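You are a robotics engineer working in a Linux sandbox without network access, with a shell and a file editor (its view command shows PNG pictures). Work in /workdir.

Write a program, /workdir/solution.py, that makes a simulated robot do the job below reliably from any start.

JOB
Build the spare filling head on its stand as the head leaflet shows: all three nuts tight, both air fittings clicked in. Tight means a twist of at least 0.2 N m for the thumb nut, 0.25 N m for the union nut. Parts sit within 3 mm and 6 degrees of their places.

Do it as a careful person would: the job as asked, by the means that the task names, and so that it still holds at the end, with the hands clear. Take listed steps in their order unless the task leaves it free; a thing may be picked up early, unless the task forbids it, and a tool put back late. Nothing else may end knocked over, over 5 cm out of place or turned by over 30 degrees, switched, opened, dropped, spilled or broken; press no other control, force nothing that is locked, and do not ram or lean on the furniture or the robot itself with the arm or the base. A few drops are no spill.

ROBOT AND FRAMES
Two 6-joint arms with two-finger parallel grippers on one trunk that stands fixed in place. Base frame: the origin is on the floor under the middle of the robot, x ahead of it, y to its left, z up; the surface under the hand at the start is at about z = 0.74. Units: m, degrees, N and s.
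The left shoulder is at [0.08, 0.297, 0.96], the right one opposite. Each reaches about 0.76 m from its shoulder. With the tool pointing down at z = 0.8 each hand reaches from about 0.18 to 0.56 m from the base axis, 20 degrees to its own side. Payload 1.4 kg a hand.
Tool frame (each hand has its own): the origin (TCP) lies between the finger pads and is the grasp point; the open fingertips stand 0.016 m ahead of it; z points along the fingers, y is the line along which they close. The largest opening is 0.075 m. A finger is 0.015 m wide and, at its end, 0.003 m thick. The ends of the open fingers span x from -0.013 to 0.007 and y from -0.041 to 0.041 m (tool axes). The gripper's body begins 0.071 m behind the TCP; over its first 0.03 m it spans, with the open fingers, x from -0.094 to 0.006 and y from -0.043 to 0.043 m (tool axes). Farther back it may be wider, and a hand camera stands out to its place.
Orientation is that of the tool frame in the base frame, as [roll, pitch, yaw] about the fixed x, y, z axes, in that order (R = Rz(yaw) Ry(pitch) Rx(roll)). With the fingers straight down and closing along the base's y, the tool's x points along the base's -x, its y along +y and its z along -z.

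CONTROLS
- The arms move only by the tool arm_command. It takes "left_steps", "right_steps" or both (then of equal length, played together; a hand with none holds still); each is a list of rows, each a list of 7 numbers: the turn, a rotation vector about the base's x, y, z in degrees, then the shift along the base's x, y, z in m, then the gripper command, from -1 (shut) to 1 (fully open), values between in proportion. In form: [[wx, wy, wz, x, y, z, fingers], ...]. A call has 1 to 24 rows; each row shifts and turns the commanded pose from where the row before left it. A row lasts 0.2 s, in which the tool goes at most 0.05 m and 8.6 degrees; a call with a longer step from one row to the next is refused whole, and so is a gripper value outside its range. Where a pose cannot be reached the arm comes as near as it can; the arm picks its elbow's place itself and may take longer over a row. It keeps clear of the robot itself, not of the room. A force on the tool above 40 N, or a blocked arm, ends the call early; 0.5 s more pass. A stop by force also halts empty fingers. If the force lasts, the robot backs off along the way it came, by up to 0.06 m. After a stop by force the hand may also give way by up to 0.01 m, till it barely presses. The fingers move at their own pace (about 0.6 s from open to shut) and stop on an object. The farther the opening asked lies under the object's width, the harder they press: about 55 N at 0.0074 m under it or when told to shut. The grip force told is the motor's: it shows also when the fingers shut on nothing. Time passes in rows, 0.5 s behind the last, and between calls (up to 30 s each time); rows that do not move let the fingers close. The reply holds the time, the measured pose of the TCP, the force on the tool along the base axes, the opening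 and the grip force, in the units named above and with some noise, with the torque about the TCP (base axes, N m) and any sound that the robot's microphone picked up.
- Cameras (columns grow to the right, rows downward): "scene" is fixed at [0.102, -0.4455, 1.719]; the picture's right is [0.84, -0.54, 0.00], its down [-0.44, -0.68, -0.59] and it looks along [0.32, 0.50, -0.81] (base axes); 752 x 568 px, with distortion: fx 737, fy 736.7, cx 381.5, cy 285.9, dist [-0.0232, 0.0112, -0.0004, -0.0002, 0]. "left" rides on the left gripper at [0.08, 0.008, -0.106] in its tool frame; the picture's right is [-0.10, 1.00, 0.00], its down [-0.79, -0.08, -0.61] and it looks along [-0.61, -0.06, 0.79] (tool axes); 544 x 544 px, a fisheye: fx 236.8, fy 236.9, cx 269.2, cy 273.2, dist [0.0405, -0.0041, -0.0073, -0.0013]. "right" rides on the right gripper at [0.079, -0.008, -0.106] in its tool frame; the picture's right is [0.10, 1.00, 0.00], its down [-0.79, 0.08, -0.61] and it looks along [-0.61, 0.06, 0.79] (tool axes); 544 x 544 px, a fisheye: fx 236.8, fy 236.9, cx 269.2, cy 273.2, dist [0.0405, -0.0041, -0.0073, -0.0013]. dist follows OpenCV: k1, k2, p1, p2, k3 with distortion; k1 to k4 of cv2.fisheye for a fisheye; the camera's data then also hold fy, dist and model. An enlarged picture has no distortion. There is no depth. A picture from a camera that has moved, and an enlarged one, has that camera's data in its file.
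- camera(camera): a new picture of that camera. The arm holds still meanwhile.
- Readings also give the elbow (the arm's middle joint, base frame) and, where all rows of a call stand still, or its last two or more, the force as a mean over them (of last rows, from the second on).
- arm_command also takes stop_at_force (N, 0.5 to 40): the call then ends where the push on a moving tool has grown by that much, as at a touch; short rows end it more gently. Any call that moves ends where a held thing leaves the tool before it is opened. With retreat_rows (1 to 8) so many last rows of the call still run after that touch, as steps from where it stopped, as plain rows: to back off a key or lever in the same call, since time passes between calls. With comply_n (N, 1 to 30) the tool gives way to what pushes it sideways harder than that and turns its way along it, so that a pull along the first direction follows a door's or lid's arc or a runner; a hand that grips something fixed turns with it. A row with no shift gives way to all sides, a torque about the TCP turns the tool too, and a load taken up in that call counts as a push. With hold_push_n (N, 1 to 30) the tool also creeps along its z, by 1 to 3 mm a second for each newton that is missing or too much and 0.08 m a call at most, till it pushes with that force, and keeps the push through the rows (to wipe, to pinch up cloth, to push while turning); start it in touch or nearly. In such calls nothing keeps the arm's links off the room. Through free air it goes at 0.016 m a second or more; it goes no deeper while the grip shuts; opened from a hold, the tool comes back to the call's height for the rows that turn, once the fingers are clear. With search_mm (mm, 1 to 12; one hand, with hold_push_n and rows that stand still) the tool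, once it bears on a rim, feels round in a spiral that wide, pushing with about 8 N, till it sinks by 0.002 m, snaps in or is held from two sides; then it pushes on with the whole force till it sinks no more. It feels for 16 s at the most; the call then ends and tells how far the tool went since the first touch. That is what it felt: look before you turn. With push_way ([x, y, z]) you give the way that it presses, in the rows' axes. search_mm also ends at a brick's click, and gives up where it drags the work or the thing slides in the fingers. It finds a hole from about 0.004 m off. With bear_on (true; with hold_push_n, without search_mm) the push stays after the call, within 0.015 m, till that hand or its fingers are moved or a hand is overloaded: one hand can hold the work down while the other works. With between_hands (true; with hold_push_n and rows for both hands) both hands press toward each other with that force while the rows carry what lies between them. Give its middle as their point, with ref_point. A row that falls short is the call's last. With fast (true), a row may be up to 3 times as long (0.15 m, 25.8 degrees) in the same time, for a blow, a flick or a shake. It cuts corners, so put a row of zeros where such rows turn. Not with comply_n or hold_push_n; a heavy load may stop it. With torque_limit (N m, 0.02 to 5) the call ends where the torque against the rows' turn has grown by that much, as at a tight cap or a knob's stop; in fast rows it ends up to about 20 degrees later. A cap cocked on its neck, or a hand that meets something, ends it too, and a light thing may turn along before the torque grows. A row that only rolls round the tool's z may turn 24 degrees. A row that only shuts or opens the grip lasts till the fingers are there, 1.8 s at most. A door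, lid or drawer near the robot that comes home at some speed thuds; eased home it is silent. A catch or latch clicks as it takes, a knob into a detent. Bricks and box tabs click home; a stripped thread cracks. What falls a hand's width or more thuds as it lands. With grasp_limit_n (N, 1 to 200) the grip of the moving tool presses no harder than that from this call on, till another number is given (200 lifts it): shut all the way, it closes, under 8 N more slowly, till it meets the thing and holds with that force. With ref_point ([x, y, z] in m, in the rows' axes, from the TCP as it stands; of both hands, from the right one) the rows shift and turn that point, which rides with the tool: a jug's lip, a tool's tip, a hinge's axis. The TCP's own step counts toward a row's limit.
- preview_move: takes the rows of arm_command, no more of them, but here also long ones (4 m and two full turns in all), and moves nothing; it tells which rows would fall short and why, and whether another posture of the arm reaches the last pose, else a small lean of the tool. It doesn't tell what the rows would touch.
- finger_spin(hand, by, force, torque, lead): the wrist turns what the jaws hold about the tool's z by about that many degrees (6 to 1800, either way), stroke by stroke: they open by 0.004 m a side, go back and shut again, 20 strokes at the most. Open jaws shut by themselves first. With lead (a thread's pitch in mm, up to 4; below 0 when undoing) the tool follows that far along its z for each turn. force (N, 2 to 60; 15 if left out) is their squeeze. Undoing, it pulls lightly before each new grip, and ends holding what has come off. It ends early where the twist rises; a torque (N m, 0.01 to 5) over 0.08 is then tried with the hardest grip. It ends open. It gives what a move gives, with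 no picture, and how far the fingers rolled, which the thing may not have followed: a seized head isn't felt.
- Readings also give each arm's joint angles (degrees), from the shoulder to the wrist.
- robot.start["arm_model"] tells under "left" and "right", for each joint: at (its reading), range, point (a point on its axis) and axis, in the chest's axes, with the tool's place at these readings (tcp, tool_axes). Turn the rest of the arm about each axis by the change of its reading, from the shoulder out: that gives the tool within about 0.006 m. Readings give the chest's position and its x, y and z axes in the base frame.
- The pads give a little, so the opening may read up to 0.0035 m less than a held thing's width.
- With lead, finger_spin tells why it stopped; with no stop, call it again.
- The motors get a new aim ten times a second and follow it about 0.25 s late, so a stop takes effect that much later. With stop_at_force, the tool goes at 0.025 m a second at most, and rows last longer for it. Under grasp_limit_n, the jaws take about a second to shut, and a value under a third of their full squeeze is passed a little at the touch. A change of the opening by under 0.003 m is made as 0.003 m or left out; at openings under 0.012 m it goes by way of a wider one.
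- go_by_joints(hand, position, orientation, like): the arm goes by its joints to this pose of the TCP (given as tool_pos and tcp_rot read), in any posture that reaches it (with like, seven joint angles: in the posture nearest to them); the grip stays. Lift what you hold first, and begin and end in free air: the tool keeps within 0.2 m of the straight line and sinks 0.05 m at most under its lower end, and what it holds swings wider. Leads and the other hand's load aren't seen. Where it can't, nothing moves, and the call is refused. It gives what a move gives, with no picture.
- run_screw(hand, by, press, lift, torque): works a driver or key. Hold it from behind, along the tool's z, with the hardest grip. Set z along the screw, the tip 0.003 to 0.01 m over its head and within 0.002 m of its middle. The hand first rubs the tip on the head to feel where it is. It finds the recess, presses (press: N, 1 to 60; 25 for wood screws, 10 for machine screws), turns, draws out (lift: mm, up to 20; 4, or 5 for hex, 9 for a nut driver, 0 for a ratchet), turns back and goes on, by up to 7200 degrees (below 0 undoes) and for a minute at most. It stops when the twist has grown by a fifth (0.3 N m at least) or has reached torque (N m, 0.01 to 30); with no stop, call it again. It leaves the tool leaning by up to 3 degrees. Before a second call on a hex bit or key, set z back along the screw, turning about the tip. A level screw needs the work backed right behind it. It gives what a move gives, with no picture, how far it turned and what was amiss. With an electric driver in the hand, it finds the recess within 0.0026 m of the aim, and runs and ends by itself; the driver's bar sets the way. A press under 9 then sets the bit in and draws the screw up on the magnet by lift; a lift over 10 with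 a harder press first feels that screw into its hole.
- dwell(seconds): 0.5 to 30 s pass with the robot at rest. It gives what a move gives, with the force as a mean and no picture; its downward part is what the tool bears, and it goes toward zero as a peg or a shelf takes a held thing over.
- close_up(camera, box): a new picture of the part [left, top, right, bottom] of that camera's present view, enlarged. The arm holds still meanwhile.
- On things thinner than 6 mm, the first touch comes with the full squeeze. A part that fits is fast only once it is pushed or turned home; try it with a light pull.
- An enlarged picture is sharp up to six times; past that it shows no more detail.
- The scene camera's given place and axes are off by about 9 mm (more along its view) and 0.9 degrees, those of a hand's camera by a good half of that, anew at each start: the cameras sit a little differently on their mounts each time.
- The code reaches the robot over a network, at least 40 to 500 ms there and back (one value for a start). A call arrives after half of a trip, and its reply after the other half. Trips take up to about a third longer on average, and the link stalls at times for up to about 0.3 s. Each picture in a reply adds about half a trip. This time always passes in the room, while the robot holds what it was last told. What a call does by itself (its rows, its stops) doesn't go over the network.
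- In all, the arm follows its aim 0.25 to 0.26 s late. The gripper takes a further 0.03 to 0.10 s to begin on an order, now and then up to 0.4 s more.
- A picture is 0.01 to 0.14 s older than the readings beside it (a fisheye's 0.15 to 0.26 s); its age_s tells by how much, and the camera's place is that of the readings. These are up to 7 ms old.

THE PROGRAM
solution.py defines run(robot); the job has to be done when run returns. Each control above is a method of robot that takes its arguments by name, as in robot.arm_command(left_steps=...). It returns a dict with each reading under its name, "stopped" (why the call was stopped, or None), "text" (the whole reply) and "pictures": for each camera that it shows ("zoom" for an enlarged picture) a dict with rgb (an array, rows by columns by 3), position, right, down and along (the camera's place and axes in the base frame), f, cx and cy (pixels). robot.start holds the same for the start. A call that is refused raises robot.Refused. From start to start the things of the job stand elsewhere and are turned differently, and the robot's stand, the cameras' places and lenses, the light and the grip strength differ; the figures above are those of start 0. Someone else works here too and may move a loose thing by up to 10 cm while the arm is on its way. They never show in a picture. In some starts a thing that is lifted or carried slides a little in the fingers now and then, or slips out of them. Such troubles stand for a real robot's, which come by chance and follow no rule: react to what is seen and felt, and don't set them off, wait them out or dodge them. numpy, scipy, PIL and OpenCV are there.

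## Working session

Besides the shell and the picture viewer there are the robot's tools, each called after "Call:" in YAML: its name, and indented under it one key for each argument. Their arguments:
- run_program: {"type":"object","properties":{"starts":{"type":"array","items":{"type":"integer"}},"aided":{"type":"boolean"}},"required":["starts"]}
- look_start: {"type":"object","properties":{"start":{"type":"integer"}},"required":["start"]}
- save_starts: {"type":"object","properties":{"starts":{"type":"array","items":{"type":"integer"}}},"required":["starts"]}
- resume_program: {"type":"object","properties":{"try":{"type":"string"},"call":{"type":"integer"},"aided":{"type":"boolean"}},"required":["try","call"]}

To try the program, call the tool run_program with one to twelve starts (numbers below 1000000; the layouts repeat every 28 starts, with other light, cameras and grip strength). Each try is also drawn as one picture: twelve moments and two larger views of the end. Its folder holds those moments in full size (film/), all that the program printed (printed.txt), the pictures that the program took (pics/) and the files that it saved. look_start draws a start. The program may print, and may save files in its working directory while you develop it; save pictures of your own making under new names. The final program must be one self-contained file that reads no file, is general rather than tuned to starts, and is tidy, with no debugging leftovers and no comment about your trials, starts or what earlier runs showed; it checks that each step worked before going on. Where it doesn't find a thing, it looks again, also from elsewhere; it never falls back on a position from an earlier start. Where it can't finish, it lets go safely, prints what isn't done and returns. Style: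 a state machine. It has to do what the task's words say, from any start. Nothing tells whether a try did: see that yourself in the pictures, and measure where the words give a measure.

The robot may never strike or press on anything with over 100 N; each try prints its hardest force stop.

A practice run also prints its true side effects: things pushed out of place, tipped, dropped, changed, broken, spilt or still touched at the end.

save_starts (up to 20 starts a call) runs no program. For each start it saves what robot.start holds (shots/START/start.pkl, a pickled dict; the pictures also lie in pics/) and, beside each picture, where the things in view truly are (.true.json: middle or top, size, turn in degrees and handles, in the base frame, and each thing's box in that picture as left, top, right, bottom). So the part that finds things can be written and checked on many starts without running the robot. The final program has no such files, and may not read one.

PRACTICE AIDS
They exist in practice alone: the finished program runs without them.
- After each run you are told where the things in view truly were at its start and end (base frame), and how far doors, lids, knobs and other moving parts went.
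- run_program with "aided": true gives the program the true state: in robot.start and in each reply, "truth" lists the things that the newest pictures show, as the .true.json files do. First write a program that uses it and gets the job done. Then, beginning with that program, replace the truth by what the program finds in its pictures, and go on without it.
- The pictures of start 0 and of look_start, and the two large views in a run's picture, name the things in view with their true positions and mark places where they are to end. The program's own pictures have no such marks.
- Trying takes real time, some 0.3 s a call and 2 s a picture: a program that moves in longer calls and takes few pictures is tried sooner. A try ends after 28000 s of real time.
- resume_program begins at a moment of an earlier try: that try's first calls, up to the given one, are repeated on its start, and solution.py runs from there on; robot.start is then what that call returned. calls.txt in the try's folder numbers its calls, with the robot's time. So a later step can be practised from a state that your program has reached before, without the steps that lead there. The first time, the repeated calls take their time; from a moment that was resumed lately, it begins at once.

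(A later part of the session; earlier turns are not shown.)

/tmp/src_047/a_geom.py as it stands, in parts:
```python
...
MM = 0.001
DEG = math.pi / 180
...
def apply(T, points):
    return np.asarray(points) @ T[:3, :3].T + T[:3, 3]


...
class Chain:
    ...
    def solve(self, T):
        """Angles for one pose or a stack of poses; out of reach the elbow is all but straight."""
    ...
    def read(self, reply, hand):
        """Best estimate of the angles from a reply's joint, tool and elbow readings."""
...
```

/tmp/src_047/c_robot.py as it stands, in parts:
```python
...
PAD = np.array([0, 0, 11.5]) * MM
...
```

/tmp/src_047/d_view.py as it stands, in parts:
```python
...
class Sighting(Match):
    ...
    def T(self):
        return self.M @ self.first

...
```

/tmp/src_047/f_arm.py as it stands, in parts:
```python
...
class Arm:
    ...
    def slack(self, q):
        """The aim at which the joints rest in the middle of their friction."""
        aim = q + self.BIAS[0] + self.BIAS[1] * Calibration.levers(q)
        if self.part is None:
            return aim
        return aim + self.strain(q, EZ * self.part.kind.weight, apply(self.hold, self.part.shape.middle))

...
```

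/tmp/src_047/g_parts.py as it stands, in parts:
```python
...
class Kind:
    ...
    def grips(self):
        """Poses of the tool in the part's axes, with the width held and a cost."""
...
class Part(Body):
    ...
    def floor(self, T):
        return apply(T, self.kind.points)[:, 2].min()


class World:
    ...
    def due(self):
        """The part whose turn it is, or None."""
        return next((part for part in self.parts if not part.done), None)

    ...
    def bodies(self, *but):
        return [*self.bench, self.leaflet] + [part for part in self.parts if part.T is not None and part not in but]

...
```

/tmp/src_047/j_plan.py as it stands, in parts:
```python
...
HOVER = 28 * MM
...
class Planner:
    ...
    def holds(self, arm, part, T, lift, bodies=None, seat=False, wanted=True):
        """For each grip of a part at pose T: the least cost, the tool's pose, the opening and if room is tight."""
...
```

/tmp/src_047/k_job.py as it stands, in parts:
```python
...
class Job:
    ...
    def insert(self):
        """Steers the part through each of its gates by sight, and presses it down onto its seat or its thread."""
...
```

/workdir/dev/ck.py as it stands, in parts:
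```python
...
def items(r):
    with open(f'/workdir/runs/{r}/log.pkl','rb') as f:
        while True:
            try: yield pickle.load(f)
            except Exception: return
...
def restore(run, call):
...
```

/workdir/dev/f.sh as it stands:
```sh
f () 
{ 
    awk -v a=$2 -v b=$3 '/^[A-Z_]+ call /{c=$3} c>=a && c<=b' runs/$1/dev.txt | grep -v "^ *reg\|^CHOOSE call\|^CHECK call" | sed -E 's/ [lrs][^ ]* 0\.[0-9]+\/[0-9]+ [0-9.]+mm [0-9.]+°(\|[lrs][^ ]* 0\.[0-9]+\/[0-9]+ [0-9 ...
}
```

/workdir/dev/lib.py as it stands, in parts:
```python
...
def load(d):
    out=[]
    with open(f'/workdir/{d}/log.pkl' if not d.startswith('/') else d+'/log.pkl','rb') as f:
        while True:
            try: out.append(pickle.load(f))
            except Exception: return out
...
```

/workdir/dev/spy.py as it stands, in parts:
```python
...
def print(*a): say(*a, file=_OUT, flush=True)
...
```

View /workdir/runs/047_start68/film.png

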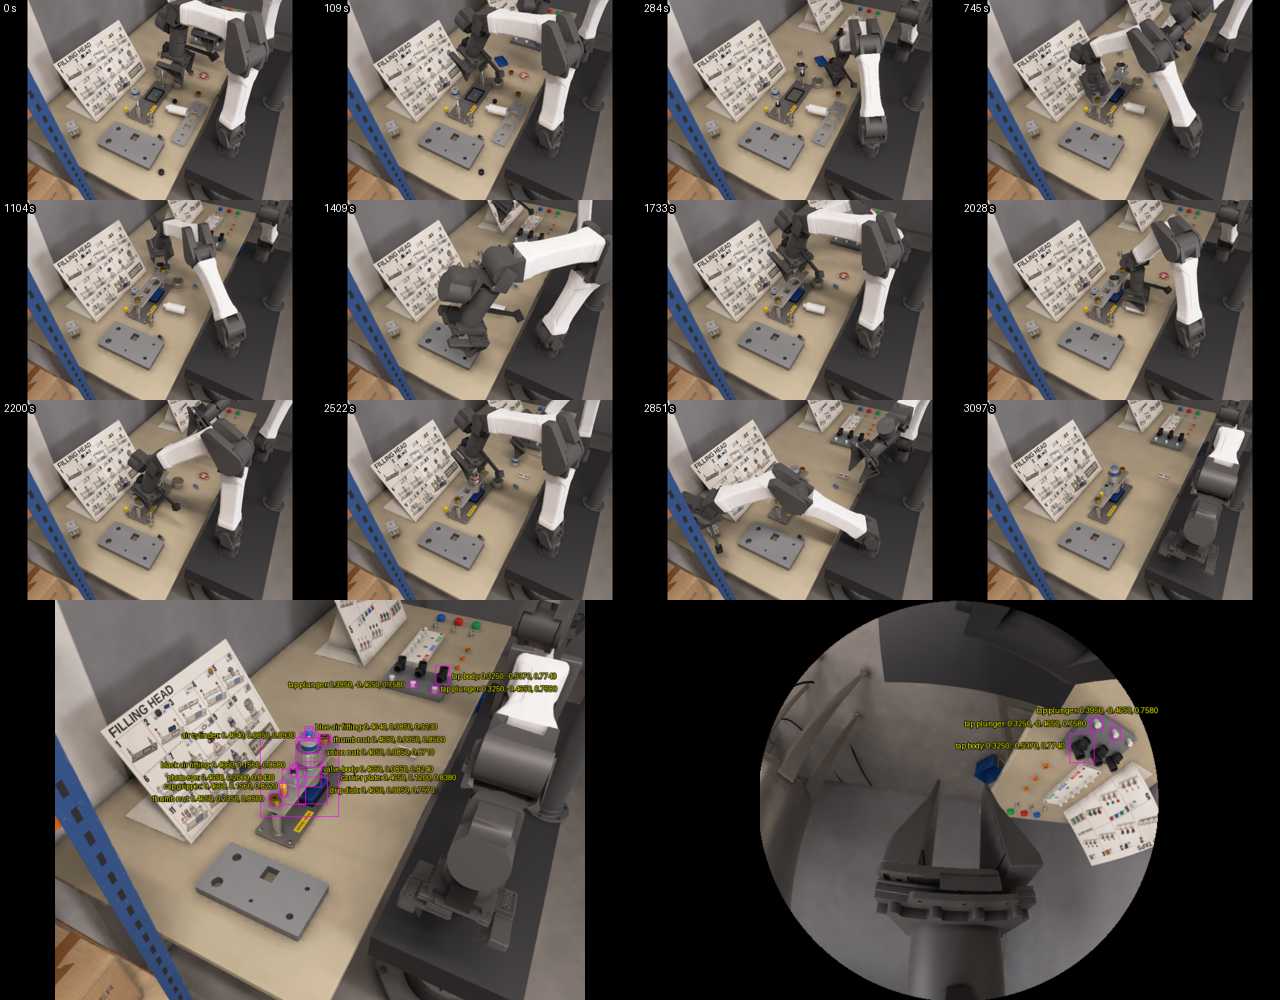

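```bash
cd /workdir; . dev/f.sh; f 047_start68 610 1260 260 | grep -v "   press\|   fingers" | head -90
```

```text
  checked #40 thumb nut sup 0.75 1.05/326 off [-0.29  0.22 -0.51] [-0.25  0.4  -0.  ] 
REACH call 613 t 1096.6 cpu 99 valve body left final cost 0.3 tilt 30
  eye_on #41 True sup 0.51 0.73/301 [ 3.25  0.74 -1.06] [-0.49 -0.63  1.3 ] 
GRASP call 617 t 1104.2 cpu 100
   settle left True [-1.23 -0.57 -0.96] -> [ 0.01 -0.43 -0.72] [-0.19 -0.12 -0.08] 0.9s
  eye_on #42 True sup 0.52 0.78/229 [ 1.08  1.49 -0.57] [ 0.23 -0.01 -0.02] 
   settle left True [ 1.09  0.92 -1.29] -> [-0.25 -0.04  0.59] [-0.27  0.33 -0.03] 2.1s
CARRY call 625 t 1114.8 cpu 100
   !! 626 {'stopped': 'stopped in row 6 (left hand): the held thing left the tool; the commanded pose is now the measured one'}
CARRY: the left arm stopped in row 6 (left hand): the held thing left the tool; the commanded pose is now the measured one
RECOVER call 628 t 1118.2 cpu 100
SURVEY call 632 t 1132.5 cpu 100
  found 9 liner 88 [-7, -123, 21][0.16, -0.99, -0.0] | gripper 70 [-326, 186, 40] | gasket 95 [290, -162, 10] | body 49 [209, 88, 28][0.53, 0.85, 0.0] | stem 53 [-135, -73, 49] | nut 59 [162, -65, 17] | cylinder 43 [-6, 87, 24] | eye 59 [-126, 59, 23] | spring
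CHOOSE: no way to take the valve body
RECOVER call 686 t 1167.9 cpu 128
SURVEY call 686 t 1167.9 cpu 128
  found 9 liner 87 [-7, -123, 21][0.14, -0.99, -0.0] | gripper 68 [-326, 186, 40] | gasket 96 [290, -162, 10] | body 48 [209, 88, 28][0.52, 0.85, 0.0] | stem 54 [-135, -73, 49] | nut 58 [162, -65, 17] | cylinder 43 [-6, 87, 24] | eye 60 [-126, 59, 23] | spring
CHOOSE: no way to take the valve body
RECOVER call 743 t 1237.4 cpu 156
SURVEY call 743 t 1237.4 cpu 156
  found 9 liner 86 [-7, -123, 21][0.15, -0.99, -0.0] | gripper 68 [-326, 186, 40] | gasket 91 [290, -162, 10] | stem 53 [-135, -73, 49] | nut 58 [162, -65, 17] | cylinder 43 [-5, 87, 24] | eye 59 [-126, 59, 23] | spring 56 [361, 140, 13] | fitting 58 [192, -15
  found 18 body 42 [208, 89, 28][0.68, 0.73, 0.0] MISSING []
CHOOSE: no way to take the valve body
RECOVER call 854 t 1375.8 cpu 213
SURVEY call 854 t 1375.8 cpu 213
  found 9 liner 88 [-7, -123, 21][0.15, -0.99, -0.0] | gripper 65 [-326, 186, 40] | gasket 93 [290, -162, 10] | stem 52 [-135, -73, 49] | nut 58 [162, -65, 17] | cylinder 43 [-5, 87, 24] | eye 59 [-126, 59, 23] | spring 55 [361, 140, 13] | fitting 59 [191, -15
  found 18  MISSING ['valve body']
SEEK call 963 t 1530.7 cpu 265
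SEEK: the valve body is not on the bench
  checked #43 valve body sup 0.21 0.29/991 NOT SEEN
CHECK: the valve body is not seen in its place
RECOVER call 968 t 1556.0 cpu 269
SURVEY call 971 t 1572.5 cpu 269
  found 9 liner 87 [-7, -123, 21][0.15, -0.99, -0.0] | gripper 68 [-326, 186, 40] | gasket 93 [290, -162, 10] | body 37 [205, 92, 38][0.68, 0.73, 0.0] | stem 55 [-135, -73, 49] | nut 59 [162, -65, 17] | cylinder 45 [-6, 88, 24] | eye 59 [-126, 59, 23] | spring
CHOOSE: no way to take the valve body
RECOVER call 1026 t 1617.1 cpu 309
SURVEY call 1026 t 1617.1 cpu 309
  found 9 liner 85 [-7, -123, 21][0.15, -0.99, -0.0] | gripper 66 [-326, 186, 40] | gasket 93 [290, -162, 10] | body 45 [208, 91, 29][0.67, 0.73, 0.12] | stem 55 [-135, -73, 49] | nut 59 [162, -65, 17] | cylinder 44 [-5, 87, 24] | eye 59 [-126, 59, 23] | sprin
REACH call 1083 t 1696.6 cpu 348 valve body right stage [ 424. -108.   28.] cost 8.8 tilt 10
  eye_on #44 True sup 0.38 0.57/449 [-1.29 -2.01 -1.78] [-1.44  0.77  9.17] 
GRASP call 1088 t 1733.3 cpu 349
   settle right False [-0.61  0.87 -0.97] -> [-1.94  2.44  0.  ] [0.28 0.37 4.11] 15.7s
  eye_on #45 True sup 0.43 0.61/439 [1.35 0.03 0.03] [ 0.31 -0.13 -0.21] 
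   settle right False [-0.6   2.48  0.02] -> [-1.74  1.92 -3.03] [0.63 0.8  3.83] 16.4s
CARRY call 1109 t 1774.0 cpu 350
SET_DOWN call 1111 t 1783.7 cpu 350
  eye_on #46 True sup 0.44 0.64/432 [-0.21 -0.39  0.28] [-2.28 -1.05  0.87] 
RELEASE call 1113 t 1787.2 cpu 350
REACH call 1116 t 1791.3 cpu 356 valve body right final cost 1.7 tilt 50
  eye_on #47 True sup 0.46 0.70/452 [-5.75  2.34 -2.04] [-0.51  0.99  0.74] 
GRASP call 1121 t 1804.6 cpu 357
   settle right True [ 0.86 -0.49 -2.62] -> [-0.07  0.09 -0.58] [-0.03  0.15  0.2 ] 1.0s
  eye_on #48 True sup 0.49 0.74/474 [ 0.96  0.15 -0.42] [-0.09  0.39 -0.24] 
   settle right True [ 0.83  0.36 -0.78] -> [ 0.83  0.36 -0.78] [-0.12  0.54 -0.03] 0.0s
CARRY call 1127 t 1814.4 cpu 357
INSERT call 1131 t 1829.7 cpu 357
  measure #49 sup 0.46 0.62/712 moved [-0.44 -3.09 -0.45] [ 1.46 -0.34 -3.39] off [-0.82 -4.72 68.54] [ 1.18 -0.38 -2.84] 
   settle right True [-0.87  1.94  2.  ] -> [ 0.09 -0.28  0.33] [-0.22 -0.02  0.09] 5.8s
  measure #50 sup 0.51 0.67/722 moved [0.83 0.93 0.22] [-0.1   0.02 -0.17] off [-0.01  1.75 59.3 ] [ 0.12  0.04 -0.26] 
   settle right True [-0.76 -1.08  0.09] -> [0.07 0.37 0.34] [ 0.1  -0.   -0.13] 2.7s
  measure #51 sup 0.51 0.68/721 moved [ 0.39  0.6  -0.13] [ 0.15 -0.06 -2.17] off [-0.42  1.01 58.92] [ 0.05 -0.06 -2.04] 
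   settle right False [-0.33  0.8   4.09] -> [0.13 0.13 1.89] [0.26 0.27 0.01] 9.6s
  measure #52 sup 0.47 0.60/652 moved [-0.05 -0.25  0.08] [0.79 0.21 0.22] off [-0.33  0.17  9.9 ] [ 0.53 -0.06  0.21] 
   settle right True [-1.08  0.31  0.37] -> [0.54 0.52 1.15] [ 0.34  0.09 -0.16] 1.9s
  measure #53 sup 0.47 0.58/656 moved [0.27 0.13 0.17] [ 0.1   0.04 -0.44] off [-0.3  -0.32 10.72] [-0.24 -0.04 -0.27] 
   settle right False [-1.19  0.71  2.07] -> [-0.34 -0.32  2.82] [0.33 0.3  0.08] 10.4s
  measure #54 sup 0.48 0.58/657 moved [-0.53 -0.64 -0.  ] [-0.1   0.01  0.13] off [-0.2  -0.39  8.88] [-0.43 -0.29  0.05] 
   settle right True [-0.21  1.89  2.47] -> [0.22 0.44 0.58] [0.04 0.1  0.  ] 3.7s
  measure #55 sup 0.48 0.59/658 moved [ 0.09  0.31 -0.27] [0.02 0.11 0.1 ] off [-0.2  -0.12 10.85] [-0.02  0.01  0.1 ] 
   settle right True [-0.92  0.58  2.33] -> [0.02 0.27 0.48] [ 0.26  0.33 -0.09] 1.0s
  measure #56 sup 0.47 0.60/655 moved [-0.14  0.01 -0.08] [-0.12 -0.02  0.92] off [-0.13 -0.34 11.14] [-0.38 -0.35  1.  ] 
INSERT: the valve body does not go in
RECOVER call 1206 t 1953.6 cpu 365
CARRY call 1206 t 1953.6 cpu 365
INSERT call 1208 t 1958.8 cpu 365
  measure #57 sup 0.48 0.63/708 moved [-0.46 -0.04 -0.01] [ 0.17 -0.01 -3.13] off [-0.31 -0.57 62.98] [-0.42 -0.6  -3.1 ] 
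   settle right False [-0.44  1.23 -3.58] -> [-0.63  1.61  7.87] [0.35 0.42 0.1 ] 3.3s
  measure #58 sup 0.46 0.61/609 moved [ 0.18 -0.12  0.11] [ 0.14  0.1  -4.41] off [-0.03 -0.99 51.63] [-0.23 -0.31 -4.51] 
   settle right False [-0.32  1.57  4.67] -> [-0.32  1.57  4.67] [0.4  0.34 0.11] 0.0s
  measure #59 sup 0.49 0.64/709 moved [ 0.26  0.57 -0.12] [-0.2   0.09 -2.33] off [-0.32 -0.42 54.58] [-0.61 -0.24 -2.44] 
   settle right False [-1.37  1.22  5.88] -> [-1.37  1.22  5.88] [0.6  0.28 0.22] 0.0s
  measure #60 sup 0.51 0.68/691 moved [-0.37 -0.3   0.07] [ 0.11 -0.05 -0.44] off [ 0.24 -0.72 53.58] [-0.49 -0.33 -0.66] 
   settle right False [-1.27  1.65  5.42] -> [-1.27  1.65  5.42] [0.54 0.51 0.17] 0.0s
  measure #61 sup 0.52 0.70/703 moved [-0.12 -0.06  0.15] [ 0.01 -0.01 -0.67] off [ 0.35 -0.97 54.11] [-0.54 -0.52 -0.84] 
   settle right False [-0.03  2.24  5.39] -> [-0.03  2.24  5.39] [0.62 0.34 0.05] 0.0s
  measure #62 sup 0.52 0.69/679 moved [ 0.63  0.26 -0.16] [ 0.   -0.05 -0.15] off [-0.1  -1.25 53.83] [-0.62 -0.39 -0.2 ] 
   settle right False [-0.14 -0.29  2.6 ] -> [0.11 0.44 1.62] [0.17 0.34 0.24] 9.6s
  measure #63 sup 0.53 0.69/698 moved [0.49 0.97 0.24] [-0.07 -0.1  -1.44] off [-0.35  1.21 58.  ] [-0.25 -0.43 -1.68] 
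   settle right True [-0.07  1.13  2.84] -> [0.21 0.24 1.97] [ 0.24  0.14 -0.01] 2.0s
  measure #64 sup 0.53 0.67/646 moved [ 0.18 -0.15 -0.06] [0.47 0.4  1.23] off [-0.3  -0.07  9.68] [0.23 0.26 1.24] 
```

```bash
cd /workdir; . dev/f.sh; f 047_start92 1340 1620 220 | head -110
```

```text
RELEASE call 1346 t 2400.8 cpu 265
   fingers [0.04] 42.6 0.0
  checked #120 cap gripper sup 0.43 0.60/1220 off [-0.71  0.47  0.08] [ 0.23  0.11 -0.33] 
REACH call 1352 t 2405.2 cpu 272 black air fitting right stage [  28. -195.    7.] cost 9.9 tilt 49
  eye_on #121 True sup 0.80 1.04/280 [-4.2  -1.13  2.64] [ 0.26  0.12 -3.13] 
GRASP call 1358 t 2424.4 cpu 273
   settle right True [ 1.47  1.07 -2.82] -> [ 0.25  0.36 -0.76] [ 0.1   0.13 -0.06] 2.3s
  eye_on #122 True sup 0.77 1.01/279 [0.27 1.19 0.19] [-0.13 -0.07 -0.28] 
   settle right False [ 0.54  1.56 -0.57] -> [ 0.36  1.48 -0.86] [-0.23  0.19  0.09] 9.4s
   fingers [  0 200] 11.8 58.7
CARRY call 1373 t 2444.9 cpu 273
SET_DOWN call 1374 t 2450.2 cpu 273
  eye_on #123 True sup 0.62 0.74/194 [ 2.07 -2.5  -1.82] [-3.35 -7.31  0.4 ] 
   !! 1376 {'stopped': 'stopped in row 19 (right hand): the arm was blocked (hand on something outside); the commanded pose is now the measured one'}
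SET_DOWN: the right arm stopped in row 19 (right hand): the arm was blocked (hand on something outside); the commanded pose is now the measured one
RECOVER call 1378 t 2457.5 cpu 273
CARRY call 1378 t 2457.5 cpu 273
SET_DOWN call 1379 t 2460.2 cpu 273
  eye_on #124 True sup 0.69 0.92/138 [ 0.02 -0.19 -0.27] [-1.53 -1.98  2.22] 
   !! 1381 {'stopped': 'stopped in row 13 (right hand): the arm was blocked (hand on something outside); the commanded pose is now the measured one'}
SET_DOWN: the right arm stopped in row 13 (right hand): the arm was blocked (hand on something outside); the commanded pose is now the measured one
RECOVER call 1383 t 2466.3 cpu 273
CARRY call 1383 t 2466.3 cpu 273
SET_DOWN call 1385 t 2473.5 cpu 274
  eye_on #125 True sup 0.64 0.82/106 [ 0.3  -1.17  0.24] [1.01 0.53 1.87] 
   press [1.5] [] F [-1.8, -3.7, 3.6] off [-137.14 -167.68 -103.59] [-81.44 -38.53  -0.  ] 
RELEASE call 1387 t 2476.9 cpu 274
   fingers [0.02] 23.7 0.4
REACH call 1390 t 2481.3 cpu 276 black air fitting left stage [ 148. -210.    7.] cost 10.5 tilt 9
  eye_on #126 True sup 0.60 0.87/315 [ 8.26 -3.82 -4.66] [-1.29 -0.45 -6.4 ] 
GRASP call 1398 t 2504.2 cpu 278
   settle left True [ 0.71 -0.16 -2.89] -> [ 0.16 -0.56 -0.91] [-0.18 -0.02 -0.05] 2.2s
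  eye_on #127 True sup 0.61 0.87/416 [ 0.32 -0.8  -1.52] [-0.15 -0.07 -0.42] 
   settle left False [ 0.52 -1.34 -2.45] -> [-0.2  -1.23 -2.04] [-0.08 -0.23 -0.04] 9.7s
   fingers [  0 200] 29.1 58.9
CARRY call 1413 t 2525.4 cpu 278
SET_DOWN call 1414 t 2530.2 cpu 278
  eye_on #128 True sup 0.60 0.89/282 [-6.09  2.22  0.39] [-0.34 -0.65  7.06] 
   press [1.5] [] F [0.3, -0.4, 6.5] off [  66.31 -189.55 -107.33] [-19.36 -90.35   0.  ] 
RELEASE call 1416 t 2533.7 cpu 278
   fingers [0.04] 40.3 0.2
REACH call 1419 t 2538.1 cpu 279 black air fitting left final cost 2.8 tilt 60
REACH: the blue air fitting has been moved
RECOVER call 1423 t 2546.3 cpu 280
SURVEY call 1425 t 2558.6 cpu 280
  found 9 fitting 59 [-90, -163, 8][-0.56, 0.83, -0.02] | fitting 60 [12, -184, 7][-0.98, 0.17, -0.04] MISSING []
REACH call 1478 t 2610.9 cpu 296 black air fitting left final cost 4.9 tilt 70
  eye_on #129 True sup 0.62 0.87/391 [-0.32 -1.42 -1.86] [-0.04 -0.24 -0.62] 
GRASP call 1482 t 2621.9 cpu 297
   settle left False [ 1.24  1.68 -3.06] -> [ 0.72  0.24 -3.15] [-0.09  0.29 -0.09] 9.1s
  eye_on #130 True sup 0.69 0.95/390 [ 0.48 -0.37  1.01] [-0.   -0.04 -0.14] 
   settle left False [ 1.21 -0.12 -2.15] -> [ 0.17 -0.18 -2.22] [-0.2   0.05 -0.13] 9.6s
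   fingers [  0 200] 11.8 59.2
CARRY call 1503 t 2650.0 cpu 298
INSERT call 1505 t 2657.8 cpu 298
  measure #131 sup 0.61 0.73/263 moved [-0.14  0.   -1.03] [ 1.29 -0.17  0.14] off [ 3.22 -0.38 18.15] [ 1.19 -1.29  0.  ] 
   settle left False [-2.88  1.29 -4.24] -> [-0.57  0.1   0.03] [-0.01  0.43  0.04] 15.1s
  measure #132 sup 0.59 0.70/275 moved [0.08 0.02 0.21] [ 0.32  0.86 -0.01] off [ 0.77  0.91 14.08] [ 0.33  0.44 -0.  ] 
   press [1] [0.] F [-2.0, 0.2, 2.5] off [ 0.34 -0.68  5.4 ] [-0.69  0.63  0.  ] 
   press [2] [0.] F [0.3, -0.2, 4.0] off [-0.47  0.01 -0.55] [-0.04 -1.06 -0.  ] 
CLICK call 1525 t 2684.3 cpu 301
   press [12] [0.5] F [-0.9, 0.2, 12.0] off [ 1.33 -4.26 -7.41] [-0.82 -1.17 -0.  ] 
  measure #133 sup 0.67 0.83/169 moved [-1.82  0.7   0.64] [ 0.94 -0.41  0.  ] off [0.03 0.64 1.55] [ 1.6 -1.3 -0. ] 
   !! 1530 {'stopped': 'stopped in row 20 (left hand): the arm was blocked; the commanded pose is now the measured one', 'heard': 'snap'}
RELEASE call 1533 t 2699.2 cpu 301
   fingers [0.02] 23.7 0.1
  checked #134 black air fitting sup 0.67 0.83/169 off [0. 0. 0.] [ 0. -0.  0.] 
REACH call 1536 t 2704.0 cpu 302 blue air fitting left final cost 4.3 tilt 70
  eye_on #135 True sup 0.61 0.87/443 [-0.68 -2.19 -1.11] [-0.86 -0.59  0.72] 
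GRASP call 1541 t 2712.0 cpu 303
   settle left True [ 0.03  0.79 -1.77] -> [ 0.03 -0.27 -0.94] [-0.3   0.22  0.03] 1.2s
  eye_on #136 True sup 0.68 0.91/443 [-0.5   0.09  0.41] [0.41 0.29 0.21] 
   settle left True [-0.5  -0.2  -0.46] -> [-0.5  -0.2  -0.46] [0.11 0.51 0.25] 0.0s
   fingers [  0 200] 13.8 59.0
CARRY call 1547 t 2722.6 cpu 304
INSERT call 1549 t 2730.3 cpu 304
  measure #137 sup 0.45 0.54/322 moved [ 2.68  7.37 -2.07] [11.94 -8.76 -0.21] off [ 6.84 10.8  17.52] [11.38 -9.66 -0.  ] 
INSERT: the blue air fitting has slid in the fingers
RECOVER call 1551 t 2730.3 cpu 305
CARRY call 1551 t 2730.3 cpu 305
INSERT call 1553 t 2736.7 cpu 305
  measure #138 sup 0.57 0.72/374 moved [0.55 0.33 0.54] [0.01 1.89 1.82] off [ 3.03  1.92 20.46] [-0.01  0.6  -0.  ] 
INSERT: the blue air fitting has slid in the fingers
RECOVER call 1556 t 2736.7 cpu 306
CARRY call 1556 t 2736.7 cpu 306
SET_DOWN call 1558 t 2747.7 cpu 306
  eye_on #139 True sup 0.63 0.88/362 [ 0.59  0.33 -0.05] [-0.52 -0.13 -0.03] 
   press [1.5] [] F [2.1, 0.0, 5.0] off [-118.78 -177.91 -163.  ] [-74.88 -52.63   0.  ] 
RELEASE call 1560 t 2750.9 cpu 306
   fingers [0.03] 25.6 0.1
REACH call 1563 t 2755.3 cpu 307 blue air fitting left final cost 5.0 tilt 90
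  eye_on #140 True sup 0.62 0.87/316 [ 0.73  0.41 -0.17] [ 0.49  0.33 -0.37] 
GRASP call 1568 t 2762.4 cpu 308
   settle left True [-0.41  0.01 -1.68] -> [ 0.05 -0.88 -0.5 ] [ 0.14  0.18 -0.05] 7.1s
  eye_on #141 True sup 0.72 0.92/315 [-0.83  0.19 -0.03] [0.01 0.01 0.14] 
   settle left True [-0.8  -0.69 -0.53] -> [-0.8  -0.69 -0.53] [0.16 0.19 0.09] 0.0s
   fingers [  0 200] 13.8 58.9
CARRY call 1579 t 2778.6 cpu 308
INSERT call 1583 t 2794.1 cpu 309
  measure #142 sup 0.63 0.66/322 moved [ 0.86  0.32 -0.61] [-0.52  0.88  0.01] off [ 2.92  1.43 17.72] [-0.17  0.1   0.  ] 
   settle left False [-2.68 -1.19 -3.73] -> [ 0.54 -0.64  4.05] [0.79 0.78 0.59] 13.1s
  measure #143 sup 0.62 0.64/249 moved [ 0.16 -0.28  0.13] [-0.49  0.93 -0.06] off [-0.4   0.47 10.07] [-1.29  0.16 -0.  ] 
   press [1] [0.] F [-4.8, 2.3, 4.6] off [-0.25 -0.09  4.19] [-1.68  0.35  0.  ] 
   press [2] [0.] F [-0.6, 0.6, 5.2] off [ 1.34 -1.4   3.54] [ 1.   -0.65 -0.  ] 
   press [5] [0.6] F [-5.0, -0.8, 3.7] off [-1.06  1.02  3.91] [ 0.56 -0.41 -0.  ] 
   !! 1605 {'heard': 'snap'}
   press [8] [1.6] F [-2.3, 1.7, 9.3] off [ 2.8  -1.63 -6.08] [-0.76  1.19 -0.  ] 
CLICK call 1606 t 2831.1 cpu 310
   press [12] [0.5] F [-2.1, 0.7, 13.2] off [ 1.18 -1.27 -9.81] [-0.74  1.47 -0.  ] 
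RELEASE call 1608 t 2836.3 cpu 310
```

```bash
cd /workdir; ls runs/047_start68/ck | sort -n | tr '\n' ' ' | cut -c1-600; echo; cat dev/ck.py; cat dev/ov.sh; dev/ov.sh 047_start68 44 45 46 47; ls runs/047_start68/pics | tail -3
```

```text
0.pkl 45.pkl 99.pkl 103.pkl 111.pkl 112.pkl 130.pkl 133.pkl 136.pkl 140.pkl 146.pkl 148.pkl 178.pkl 181.pkl 184.pkl 188.pkl 200.pkl 203.pkl 205.pkl 208.pkl 215.pkl 222.pkl 224.pkl 242.pkl 245.pkl 248.pkl 252.pkl 266.pkl 269.pkl 303.pkl 306.pkl 309.pkl 315.pkl 321.pkl 322.pkl 338.pkl 341.pkl 344.pkl 450.pkl 453.pkl 457.pkl 466.pkl 467.pkl 484.pkl 487.pkl 489.pkl 611.pkl 613.pkl 617.pkl 625.pkl 628.pkl 632.pkl 686.pkl 743.pkl 854.pkl 963.pkl 965.pkl 968.pkl 971.pkl 1026.pkl 1083.pkl 1088.pkl 1109.pkl 1111.pkl 1113.pkl 1116.pkl 1121.pkl 1127.pkl 1131.pkl 1206.pkl 1208.pkl 1248.pkl 1251.pkl 1254.p

exec(open('/workdir/dev/lib.py').read())
def items(r):
    with open(f'/workdir/runs/{r}/log.pkl','rb') as f:
        while True:
            try: yield pickle.load(f)
            except Exception: return
class _R: pass
def restore(run, call):
    name, d, tr = pickle.load(open(f'/workdir/runs/{run}/ck/{call}.pkl', 'rb')); robot=_R()
    robot.start = pickle.load(open(f'/workdir/runs/{run}/start.pkl', 'rb')); job = Job(robot); P = job.world.parts
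    vars(job).update(d['job']); vars(job.calibration).update(d['cal']); job.eyes.mounts, job.eyes.scene = d['eyes']; job.world.leaflet.T = d['leaflet']
    for p, v in zip(P, d['parts']): vars(p).update(v)
    for h, (v, i) in d['arms'].items(): vars(job.arms[h]).update(v); job.arms[h].part = None if i is None else P[i]
    if d['move']: job.move = Move(**{**d['move'], 'part': P[d['move']['part']], 'arm': job.arms[d['move']['arm']]})
    job.truth=tr
    return job
#!/bin/bash
# usage: ov.sh RUN n1 n2 ... -> dev/o.png
python - "$@" <<'P'
import sys,cv2,numpy as np
ims=[]
run=None
for a in sys.argv[1:]:
    if '_' in a: run=a
    else: ims.append(cv2.imread('/workdir/runs/%s/ov/%03d.jpg'%(run,int(a))))
rows=[[]]
for im in ims:
    if sum(i.shape[1] for i in rows[-1])+im.shape[1]>1340: rows.append([])
    rows[-1].append(im)
rows=[np.hstack(r) for r in rows]; w=max(r.shape[1] for r in rows)
cv2.imwrite('/workdir/dev/o.png',np.vstack([np.pad(r,((0,0),(0,w-r.shape[1]),(0,0))) for r in rows]))
P
998_right.png
999_zoom.json
999_zoom.png
```

View /workdir/dev/o.png

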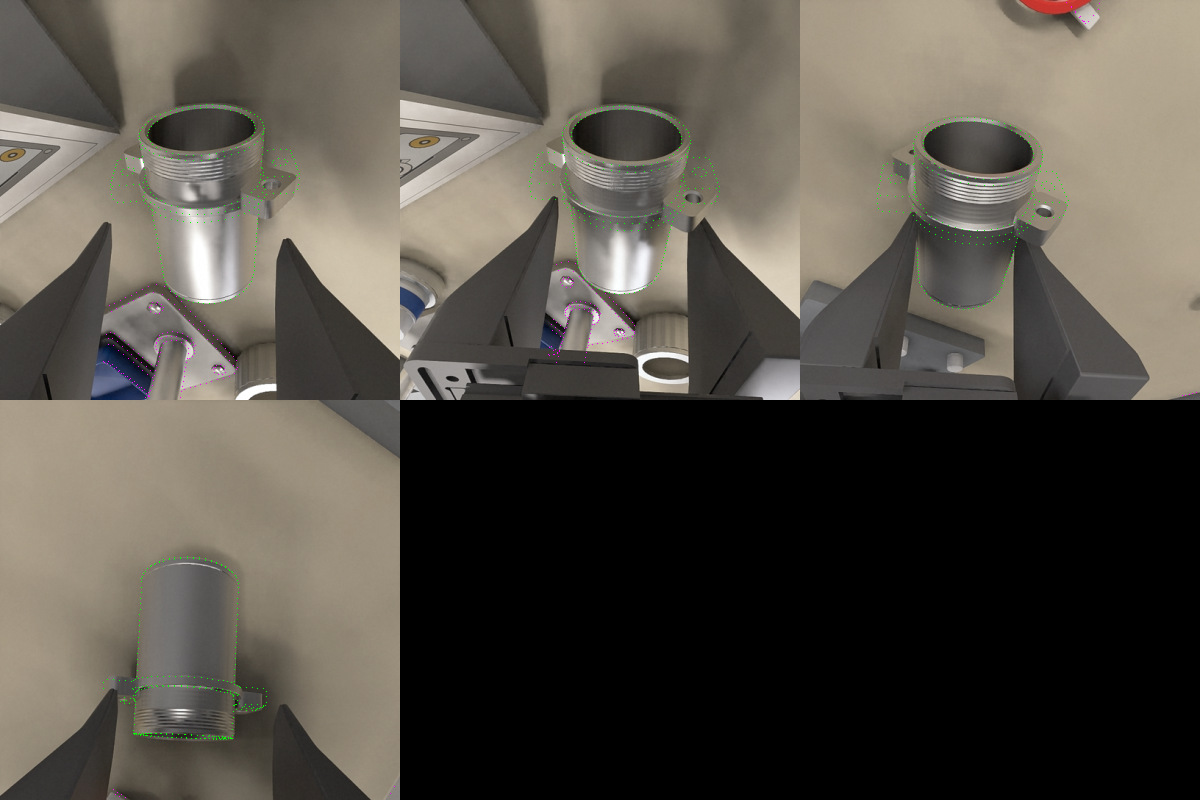

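```bash
cd /workdir; cat src/c_models.py | sed -n 1,77p; cat > /tmp/t1.py <<'E'
import sys; sys.path.insert(0,'/workdir/dev')
exec(open('/workdir/dev/ck.py').read())
import pickle
for c in (686,743,854,1026,1083):
    name=pickle.load(open(f'/workdir/runs/047_start68/ck/{c}.pkl','rb'))[0]
    job=restore('047_start68',c); P=job.planner; p=job.world.due()
    print(c,name,p.kind.name,(p.middle/MM).round(),p.T[:3,:3].round(2).tolist(), job.world.leaflet.T[:3,3].round(3))
    for P.daring in (0,3):
        for a in job.arms.values():
            h=P.holds(a,p,p.T,HOVER,job.world.bodies(p)); h0=P.holds(a,p,p.T,HOVER)
            print('  ',P.daring,a.hand,np.isfinite(h[0]).sum(),np.isfinite(h0[0]).sum(),h[0].min().round(1),h0[0].min().round(1))
E
python /tmp/t1.py
```

```text
# --------------------------------------------------------------------------
# The bench and the parts (mm). World axes: the origin is on the table under
# the middle of the stand, x runs along it to the valve's end, z is up.
# --------------------------------------------------------------------------

NOTHING, BEIGE, GREY, SLATE, STEEL, LIGHT, WHITE, BLACK, NAVY, BLUE, RED, OCHRE, YELLOW, BROWN, DARK, PRINT = range(16)
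POST_X, VALVE_X, WINDOW_X, EYE_X = 115, 35, -36, -80


def rod(radius, bottom, top, paint, at=(0, 0)):
    return Lathe([(0, bottom, paint), (radius, bottom), (radius, top), (0, top)], at)


def ring(inner, outer, height, paint):
    return Lathe([(inner, 0, paint), (outer, 0), (outer, height), (inner, height)])


def box(xs, ys, zs):
    return list(itertools.product(xs, ys, zs))


def fitting(spigot, collar, paint):
    return Shape(Lathe([(0, 0, STEEL), (spigot - 1, 0), (spigot, 1), (spigot, 9), (collar, 9), (collar, 13.5),
                        (collar - 0.7, 13.5, paint), (collar - 0.7, 28.5, STEEL), (collar - 0.6, 31),
                        (2, 31, DARK), (2, 20), (0, 20)]))


TABLE = Shape(Slab(np.array([[1300, 430], [-428, 430], [-428, -269.5], [1300, -269.5]]), 0, 0, BEIGE))
STAND = Shape(Slab(rectangle(279.5, 100, 8), 0, 8, GREY),
              Slab(rectangle(93.5, 68, 4, (VALVE_X, 0)), 8, 13, BLACK, [rectangle(81.7, 56, 0, (VALVE_X, 0))]),
              Slab(rectangle(70, 16, 0, (-59.6, -35.6)), 8.2, 8.2, YELLOW),
              *[rod(4.5, 8, 10.5, STEEL, (x, y)) for x in (-128, 128) for y in (-38, 38)])
POST = Shape(Lathe([(0, 8, STEEL), (14.2, 8), (14.2, 12), (9.9, 12), (9.9, 78), (3.95, 78), (3.95, 113),
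                    (2.8, 114.2), (0, 114.2)]))
HOLDER = Shape(Slab(rectangle(130, 240, 6), 0, 22, SLATE, [rectangle(33, 29, 0, (30, 0))],
                    [(-35, 85, 11.2), (35, 85, 9), (-35, -85, 6.3), (35, -85, 4.3), (-40, 0, 3.3)]))
REST = Shape(*[Slab(rectangle(7, 60, 0, (x, 0)), 0, 8, LIGHT) for x in (-12, 12)], Slab(rectangle(17, 10), 0, 4, LIGHT))
LEAFLET_EDGES = Shape(Wire([(-210.5, 0, 2), (210.5, 0, 2), (210.5, 151, 263), (-210.5, 151, 263), (-210.5, 0, 2)]))
LEAFLET = Shape(Hull(box((-211, 211), (0, 6), (0,)) + box((-211, 211), (152, 156), (263,)), PRINT),
                Hull(box((-211, 211), (2, 200), (0, 2)), NOTHING))
SURROUNDINGS = Shape(Hull(box((-428, 1300), (-269.5, 430), (-300, -0.2)), NOTHING),
                     Hull(box((-1400, -470), (-38, 450), (-700, 1300)), NOTHING),
                     Hull(box((560, 1000), (-200, 420), (0, 120)), NOTHING),
                     Hull(box((-1400, 1400), (428, 500), (-700, 1300)), NOTHING))

BUFFER = Shape(ring(4.5, 11, 12, BLACK))
DISH = Shape(Slab(rectangle(80, 54, 5), 0, 18, NAVY, [rectangle(76.4, 50.4, 3.2)]),
             Hull(box((-38.2, 38.2), (-25.2, 25.2), (0, 2)), NAVY))
PLATE = Shape(Slab(rectangle(260, 60, 5), 0, 10, LIGHT, [rectangle(33, 29, 0, (WINDOW_X, 0))],
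                   [(POST_X, 0, 4.5), (-POST_X, 0, 4.5), (EYE_X, 0, 6.3), (VALVE_X, 0, 24.9)]),
              *[rod(2.3, 10, 16.7, STEEL, (VALVE_X + x, 0)) for x in (-32, 32)])
THUMB_NUT = Shape(Lathe([(4.2, 0, OCHRE), (7.5, 0), (7.5, 7.4), (12.9, 7.4), (12.9, 19.9), (4.2, 19.9, DARK)]))
VALVE_BODY = Shape(Lathe([(11.3, 0, STEEL), (23, 0), (24.4, 1.5), (24.4, 54.5), (28, 54.5), (28, 58.3), (24.4, 58.3),
                          (24.4, 78.8), (21, 78.8, DARK), (21, 4), (11.3, 4)]),
                   *[Slab(rectangle(14, 22.2, 0, (side * 31.4, 0)), 54.5, 62.5, STEEL, [], [(side * 32.2, 0, 3)])
                     for side in (-1, 1)])
LINER = Shape(Lathe([(6, 0, WHITE), (9, 0), (10.5, 2), (10.5, 16), (19, 16), (20.4, 18), (20.4, 103),
                     (15, 103, LIGHT), (15, 30), (6, 20, DARK)]))
STEM = Shape(Lathe([(0, 0, STEEL), (7.7, 0), (8.7, 1), (8.7, 26), (5, 26), (5, 56.2), (14.2, 56.2), (14.2, 59.6),
                    (5, 59.6), (5, 96.8), (3.8, 98), (0, 98)]))
GASKET = Shape(ring(21, 24.4, 5, RED))
SPRING = Shape(Lathe([(10.4, 0, STEEL), *[(12.4, 5.1 * coil) for coil in range(6)], (10.4, 25.5)]))
SPRING_WIRE = Shape(Coil(11.5, 1.9, [(0, 1.1), (0.76, 2), (4.91, 23.5), (5.67, 24.4)], STEEL))
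CYLINDER = Shape(Lathe([(0, 10, LIGHT), (21, 10), (21, 0), (24.5, 0), (24.5, 14), (20, 14), (20, 22, NAVY),
                        (20, 34, LIGHT), (20, 48), (4.3, 48), (4.3, 38), (0, 38)]))
UNION_NUT = Shape(Lathe([(25, 0, STEEL), (29.2, 0), (29.2, 30.7), (28.6, 33.8), (20.5, 33.8), (20.5, 30.5),
                         (25, 30.5)]))
PHOTO_EYE = Shape(Lathe([(0, 0, STEEL), (5, 0), (5.9, 1), (5.9, 20), (8.3, 20), (8.3, 23.7), (7.35, 23.7, YELLOW),
                         (7.35, 43.8), (5.5, 45.9), (0, 45.9)]))
CAP_GRIPPER = Shape(Slab(rectangle(42, 38), 58.8, 63.3, LIGHT), Slab(rectangle(31.8, 27.8), 22, 58.8, LIGHT),
                    Slab(rectangle(31.8, 27.8), 63.3, 80, LIGHT, [], [(0, 0, 3.3)]),
                    *[Slab(rectangle(10.7, 22, 0, (x, 0)), 0, 22, BROWN) for x in (-9.7, 9.7)])
BLACK_FITTING = fitting(2.9, 7, BLACK)
BLUE_FITTING = fitting(3.9, 8, BLUE)
SHELVES = (TABLE, STAND, HOLDER, REST, PLATE, DISH)
686 survey valve body [209.  88.  28.] [[-0.85, -0.0, 0.53], [0.53, -0.0, 0.85], [-0.0, 1.0, 0.0]] [-0.02  0.14  0.  ]
   0 left 0 3 inf 2.1
   0 right 0 4 inf 2.4
   3 left 0 3 inf 2.1
   3 right 0 6 inf 2.4
743 survey valve body [209.  88.  28.] [[-0.85, -0.0, 0.52], [0.52, -0.0, 0.85], [-0.0, 1.0, 0.0]] [-0.02  0.14  0.  ]
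   0 left 0 3 inf 2.1
   0 right 0 4 inf 2.4
   3 left 0 3 inf 2.1
   3 right 0 4 inf 2.4
854 survey valve body [208.  89.  28.] [[-0.73, -0.0, 0.68], [0.68, -0.0, 0.73], [-0.0, 1.0, 0.0]] [-0.02  0.14  0.  ]
   0 left 0 3 inf 2.1
   0 right 0 7 inf 2.8
   3 left 0 3 inf 2.1
   3 right 0 7 inf 2.8
1026 survey valve body [205.  92.  38.] [[0.0, -0.73, 0.68], [0.0, 0.68, 0.73], [-1.0, 0.0, 0.0]] [-0.02  0.14  0.  ]
   0 left 0 3 inf 2.1
   0 right 0 6 inf 3.0
   3 left 0 3 inf 2.1
   3 right 0 6 inf 3.0
1083 reach valve body [208.  91.  29.] [[-0.74, 0.01, 0.67], [0.66, -0.17, 0.73], [0.12, 0.99, 0.12]] [-0.02  0.14  0.  ]
   0 left 0 4 inf 2.2
   0 right 0 11 inf 2.4
   3 left 0 4 inf 2.2
   3 right 1 12 4.8 2.4
```

```bash
cd /workdir; cat > /tmp/t1.py <<'E'
import sys; sys.path.insert(0,'/workdir/dev')
exec(open('/workdir/dev/ck.py').read())
job=restore('047_start68',686); P=job.planner; p=job.world.due(); W=job.world
names={id(v):k for k,v in globals().items() if isinstance(v,Shape)}
P.daring=3
for a in job.arms.values():
    h=P.holds(a,p,p.T,HOVER)
    for i in np.nonzero(np.isfinite(h[0]))[0]:
        T=h[1][i]; q=a.solve(T)
        r=sorted((P.slack(a,q[None],0.055,[b],0.02,p.floor(p.T))[0]/MM,names[id(b.shape)]) for b in W.bodies(p))[:3]
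        g=p.kind.grips[0][i]
        print(a.hand,i,'cost %.1f'%h[0][i],'tilt %.0f'%(np.arccos(-T[2,2])/DEG),'pad',(apply(g,PAD)/MM).round(),(q/DEG).round(),[(round(x,1),n) for x,n in r])
print(len(p.kind.grips[0]))
for g in p.kind.grips[0]:
    if abs(g[0,1])>0.9: print((apply(g,PAD)/MM).round(),round(np.arccos(-g[2,2])/DEG),end='; ')
E
python /tmp/t1.py
```

```text
left 264 cost 2.1 tilt 40 pad [ 0.  2. 36.] [-39.  66. -33.  18.   3.  -4.] [(np.float64(-7.1), 'PLATE'), (np.float64(6.9), 'THUMB_NUT'), (np.float64(9.1), 'BUFFER')]
left 265 cost 2.3 tilt 50 pad [ 0.  1. 35.] [-39.  60. -15.  -4.   4.  -3.] [(np.float64(-10.2), 'UNION_NUT'), (np.float64(-3.6), 'PLATE'), (np.float64(7.6), 'THUMB_NUT')]
left 266 cost 2.7 tilt 70 pad [ 0.  1. 34.] [-40.  60.   5. -45.   6.  -1.] [(np.float64(-31.9), 'BLACK_FITTING'), (np.float64(-31.9), 'BLUE_FITTING'), (np.float64(-31.9), 'BUFFER')]
right 252 cost 4.9 tilt 40 pad [ 0.  0. 35.] [  38.   61.  -14.   31.  -37. -114.] [(np.float64(-21.8), 'POST'), (np.float64(-20.2), 'PLATE'), (np.float64(-19.6), 'THUMB_NUT')]
right 253 cost 4.7 tilt 30 pad [ 0.  0. 35.] [  35.   61.  -20.   41.  -27. -114.] [(np.float64(-26.7), 'POST'), (np.float64(-13.6), 'PLATE'), (np.float64(-11.7), 'BUFFER')]
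right 263 cost 2.4 tilt 30 pad [ 0.  2. 36.] [ 27.  63. -34.  49. -26.  57.] [(np.float64(-20.1), 'PLATE'), (np.float64(1.5), 'THUMB_NUT'), (np.float64(1.6), 'BUFFER')]
right 264 cost 2.6 tilt 40 pad [ 0.  2. 36.] [ 30.  59. -22.  36. -35.  57.] [(np.float64(-7.1), 'PLATE'), (np.float64(6.9), 'THUMB_NUT'), (np.float64(9.1), 'BUFFER')]
right 265 cost 2.8 tilt 50 pad [ 0.  1. 35.] [ 33.  57. -13.  24. -45.  56.] [(np.float64(-10.2), 'UNION_NUT'), (np.float64(-3.6), 'PLATE'), (np.float64(7.6), 'THUMB_NUT')]
right 266 cost 3.4 tilt 70 pad [ 0.  1. 34.] [ 38.  58.   0.  -8. -63.  45.] [(np.float64(-31.9), 'BLACK_FITTING'), (np.float64(-31.9), 'BLUE_FITTING'), (np.float64(-31.9), 'BUFFER')]
267
[ 0.  0. 73.] 50; [ 0.  0. 73.] 40; [ 0.  0. 73.] 30; [ 0.  0. 72.] 20; [ 0.  0. 71.] 10; [ 0.  0. 70.] 0; [ 0.  0. 71.] 10; [ 0.  0. 72.] 20; [ 0.  0. 73.] 30; [ 0.  0. 73.] 40; [ 0.  0. 73.] 50; [ 0.  2. 72.] 60; [ 0.  2. 72.] 70; [ 1.  2. 72.] 80; [ 1.  2. 72.] 90; [ 0.  0. 73.] 35; [ 0.  0. 73.] 45; [ 0.  0. 73.] 55; [ 0.  0. 73.] 60; [ 0.  0. 73.] 50; [ 0.  0. 73.] 40; [ 0.  0. 73.] 30; [ 0.  0. 72.] 20; [ 0.  0. 71.] 10; [ 0.  0. 70.] 0; [ 0.  0. 71.] 10; [ 0.  0. 72.] 20; [ 0.  0. 73.] 30; [ 0.  0. 73.] 40; [ 0.  0. 73.] 50; [ 0.  2. 72.] 60; [ 0.  2. 72.] 70; [ 0.  2. 72.] 80; [ 0.  2. 72.] 90; [ 0.  2. 72.] 100; [ 0.  0. 73.] 35; [ 0.  0. 73.] 45; [ 0.  0. 73.] 55; [ 0.  0. 73.] 50; [ 0.  0. 73.] 40; [ 0.  0. 73.] 30; [ 0.  0. 72.] 20; [ 0.  0. 71.] 10; [ 0.  0. 70.] 0; [ 0.  0. 71.] 10; [ 0.  0. 72.] 20; [ 0.  0. 73.] 30; [ 0.  0. 73.] 40; [ 0.  0. 73.] 50; [-0.  2. 72.] 60; [-0.  2. 72.] 70; [-1.  2. 72.] 80; [-1.  2. 72.] 90; [ 0.  0. 73.] 35; [ 0.  0. 73.] 45; [ 0.  0. 73.] 55; [ 0.  0. 35.] 130; [ 0.  0. 35.] 120; [ 0.  0. 36.] 110; [ 0.  0. 36.] 100; [ 0.  0. 36.] 90; [ 0.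  0. 37.] 80; [ 0.  0. 37.] 70; [ 0.  0. 37.] 60; [ 0.  0. 37.] 50; [ 0.  2. 36.] 100; [ 0.  2. 36.] 110; [ 0.  2. 36.] 120; [ 0.  2. 36.] 130; [ 0.  1. 35.] 140; [ 0.  1. 34.] 160; 
```

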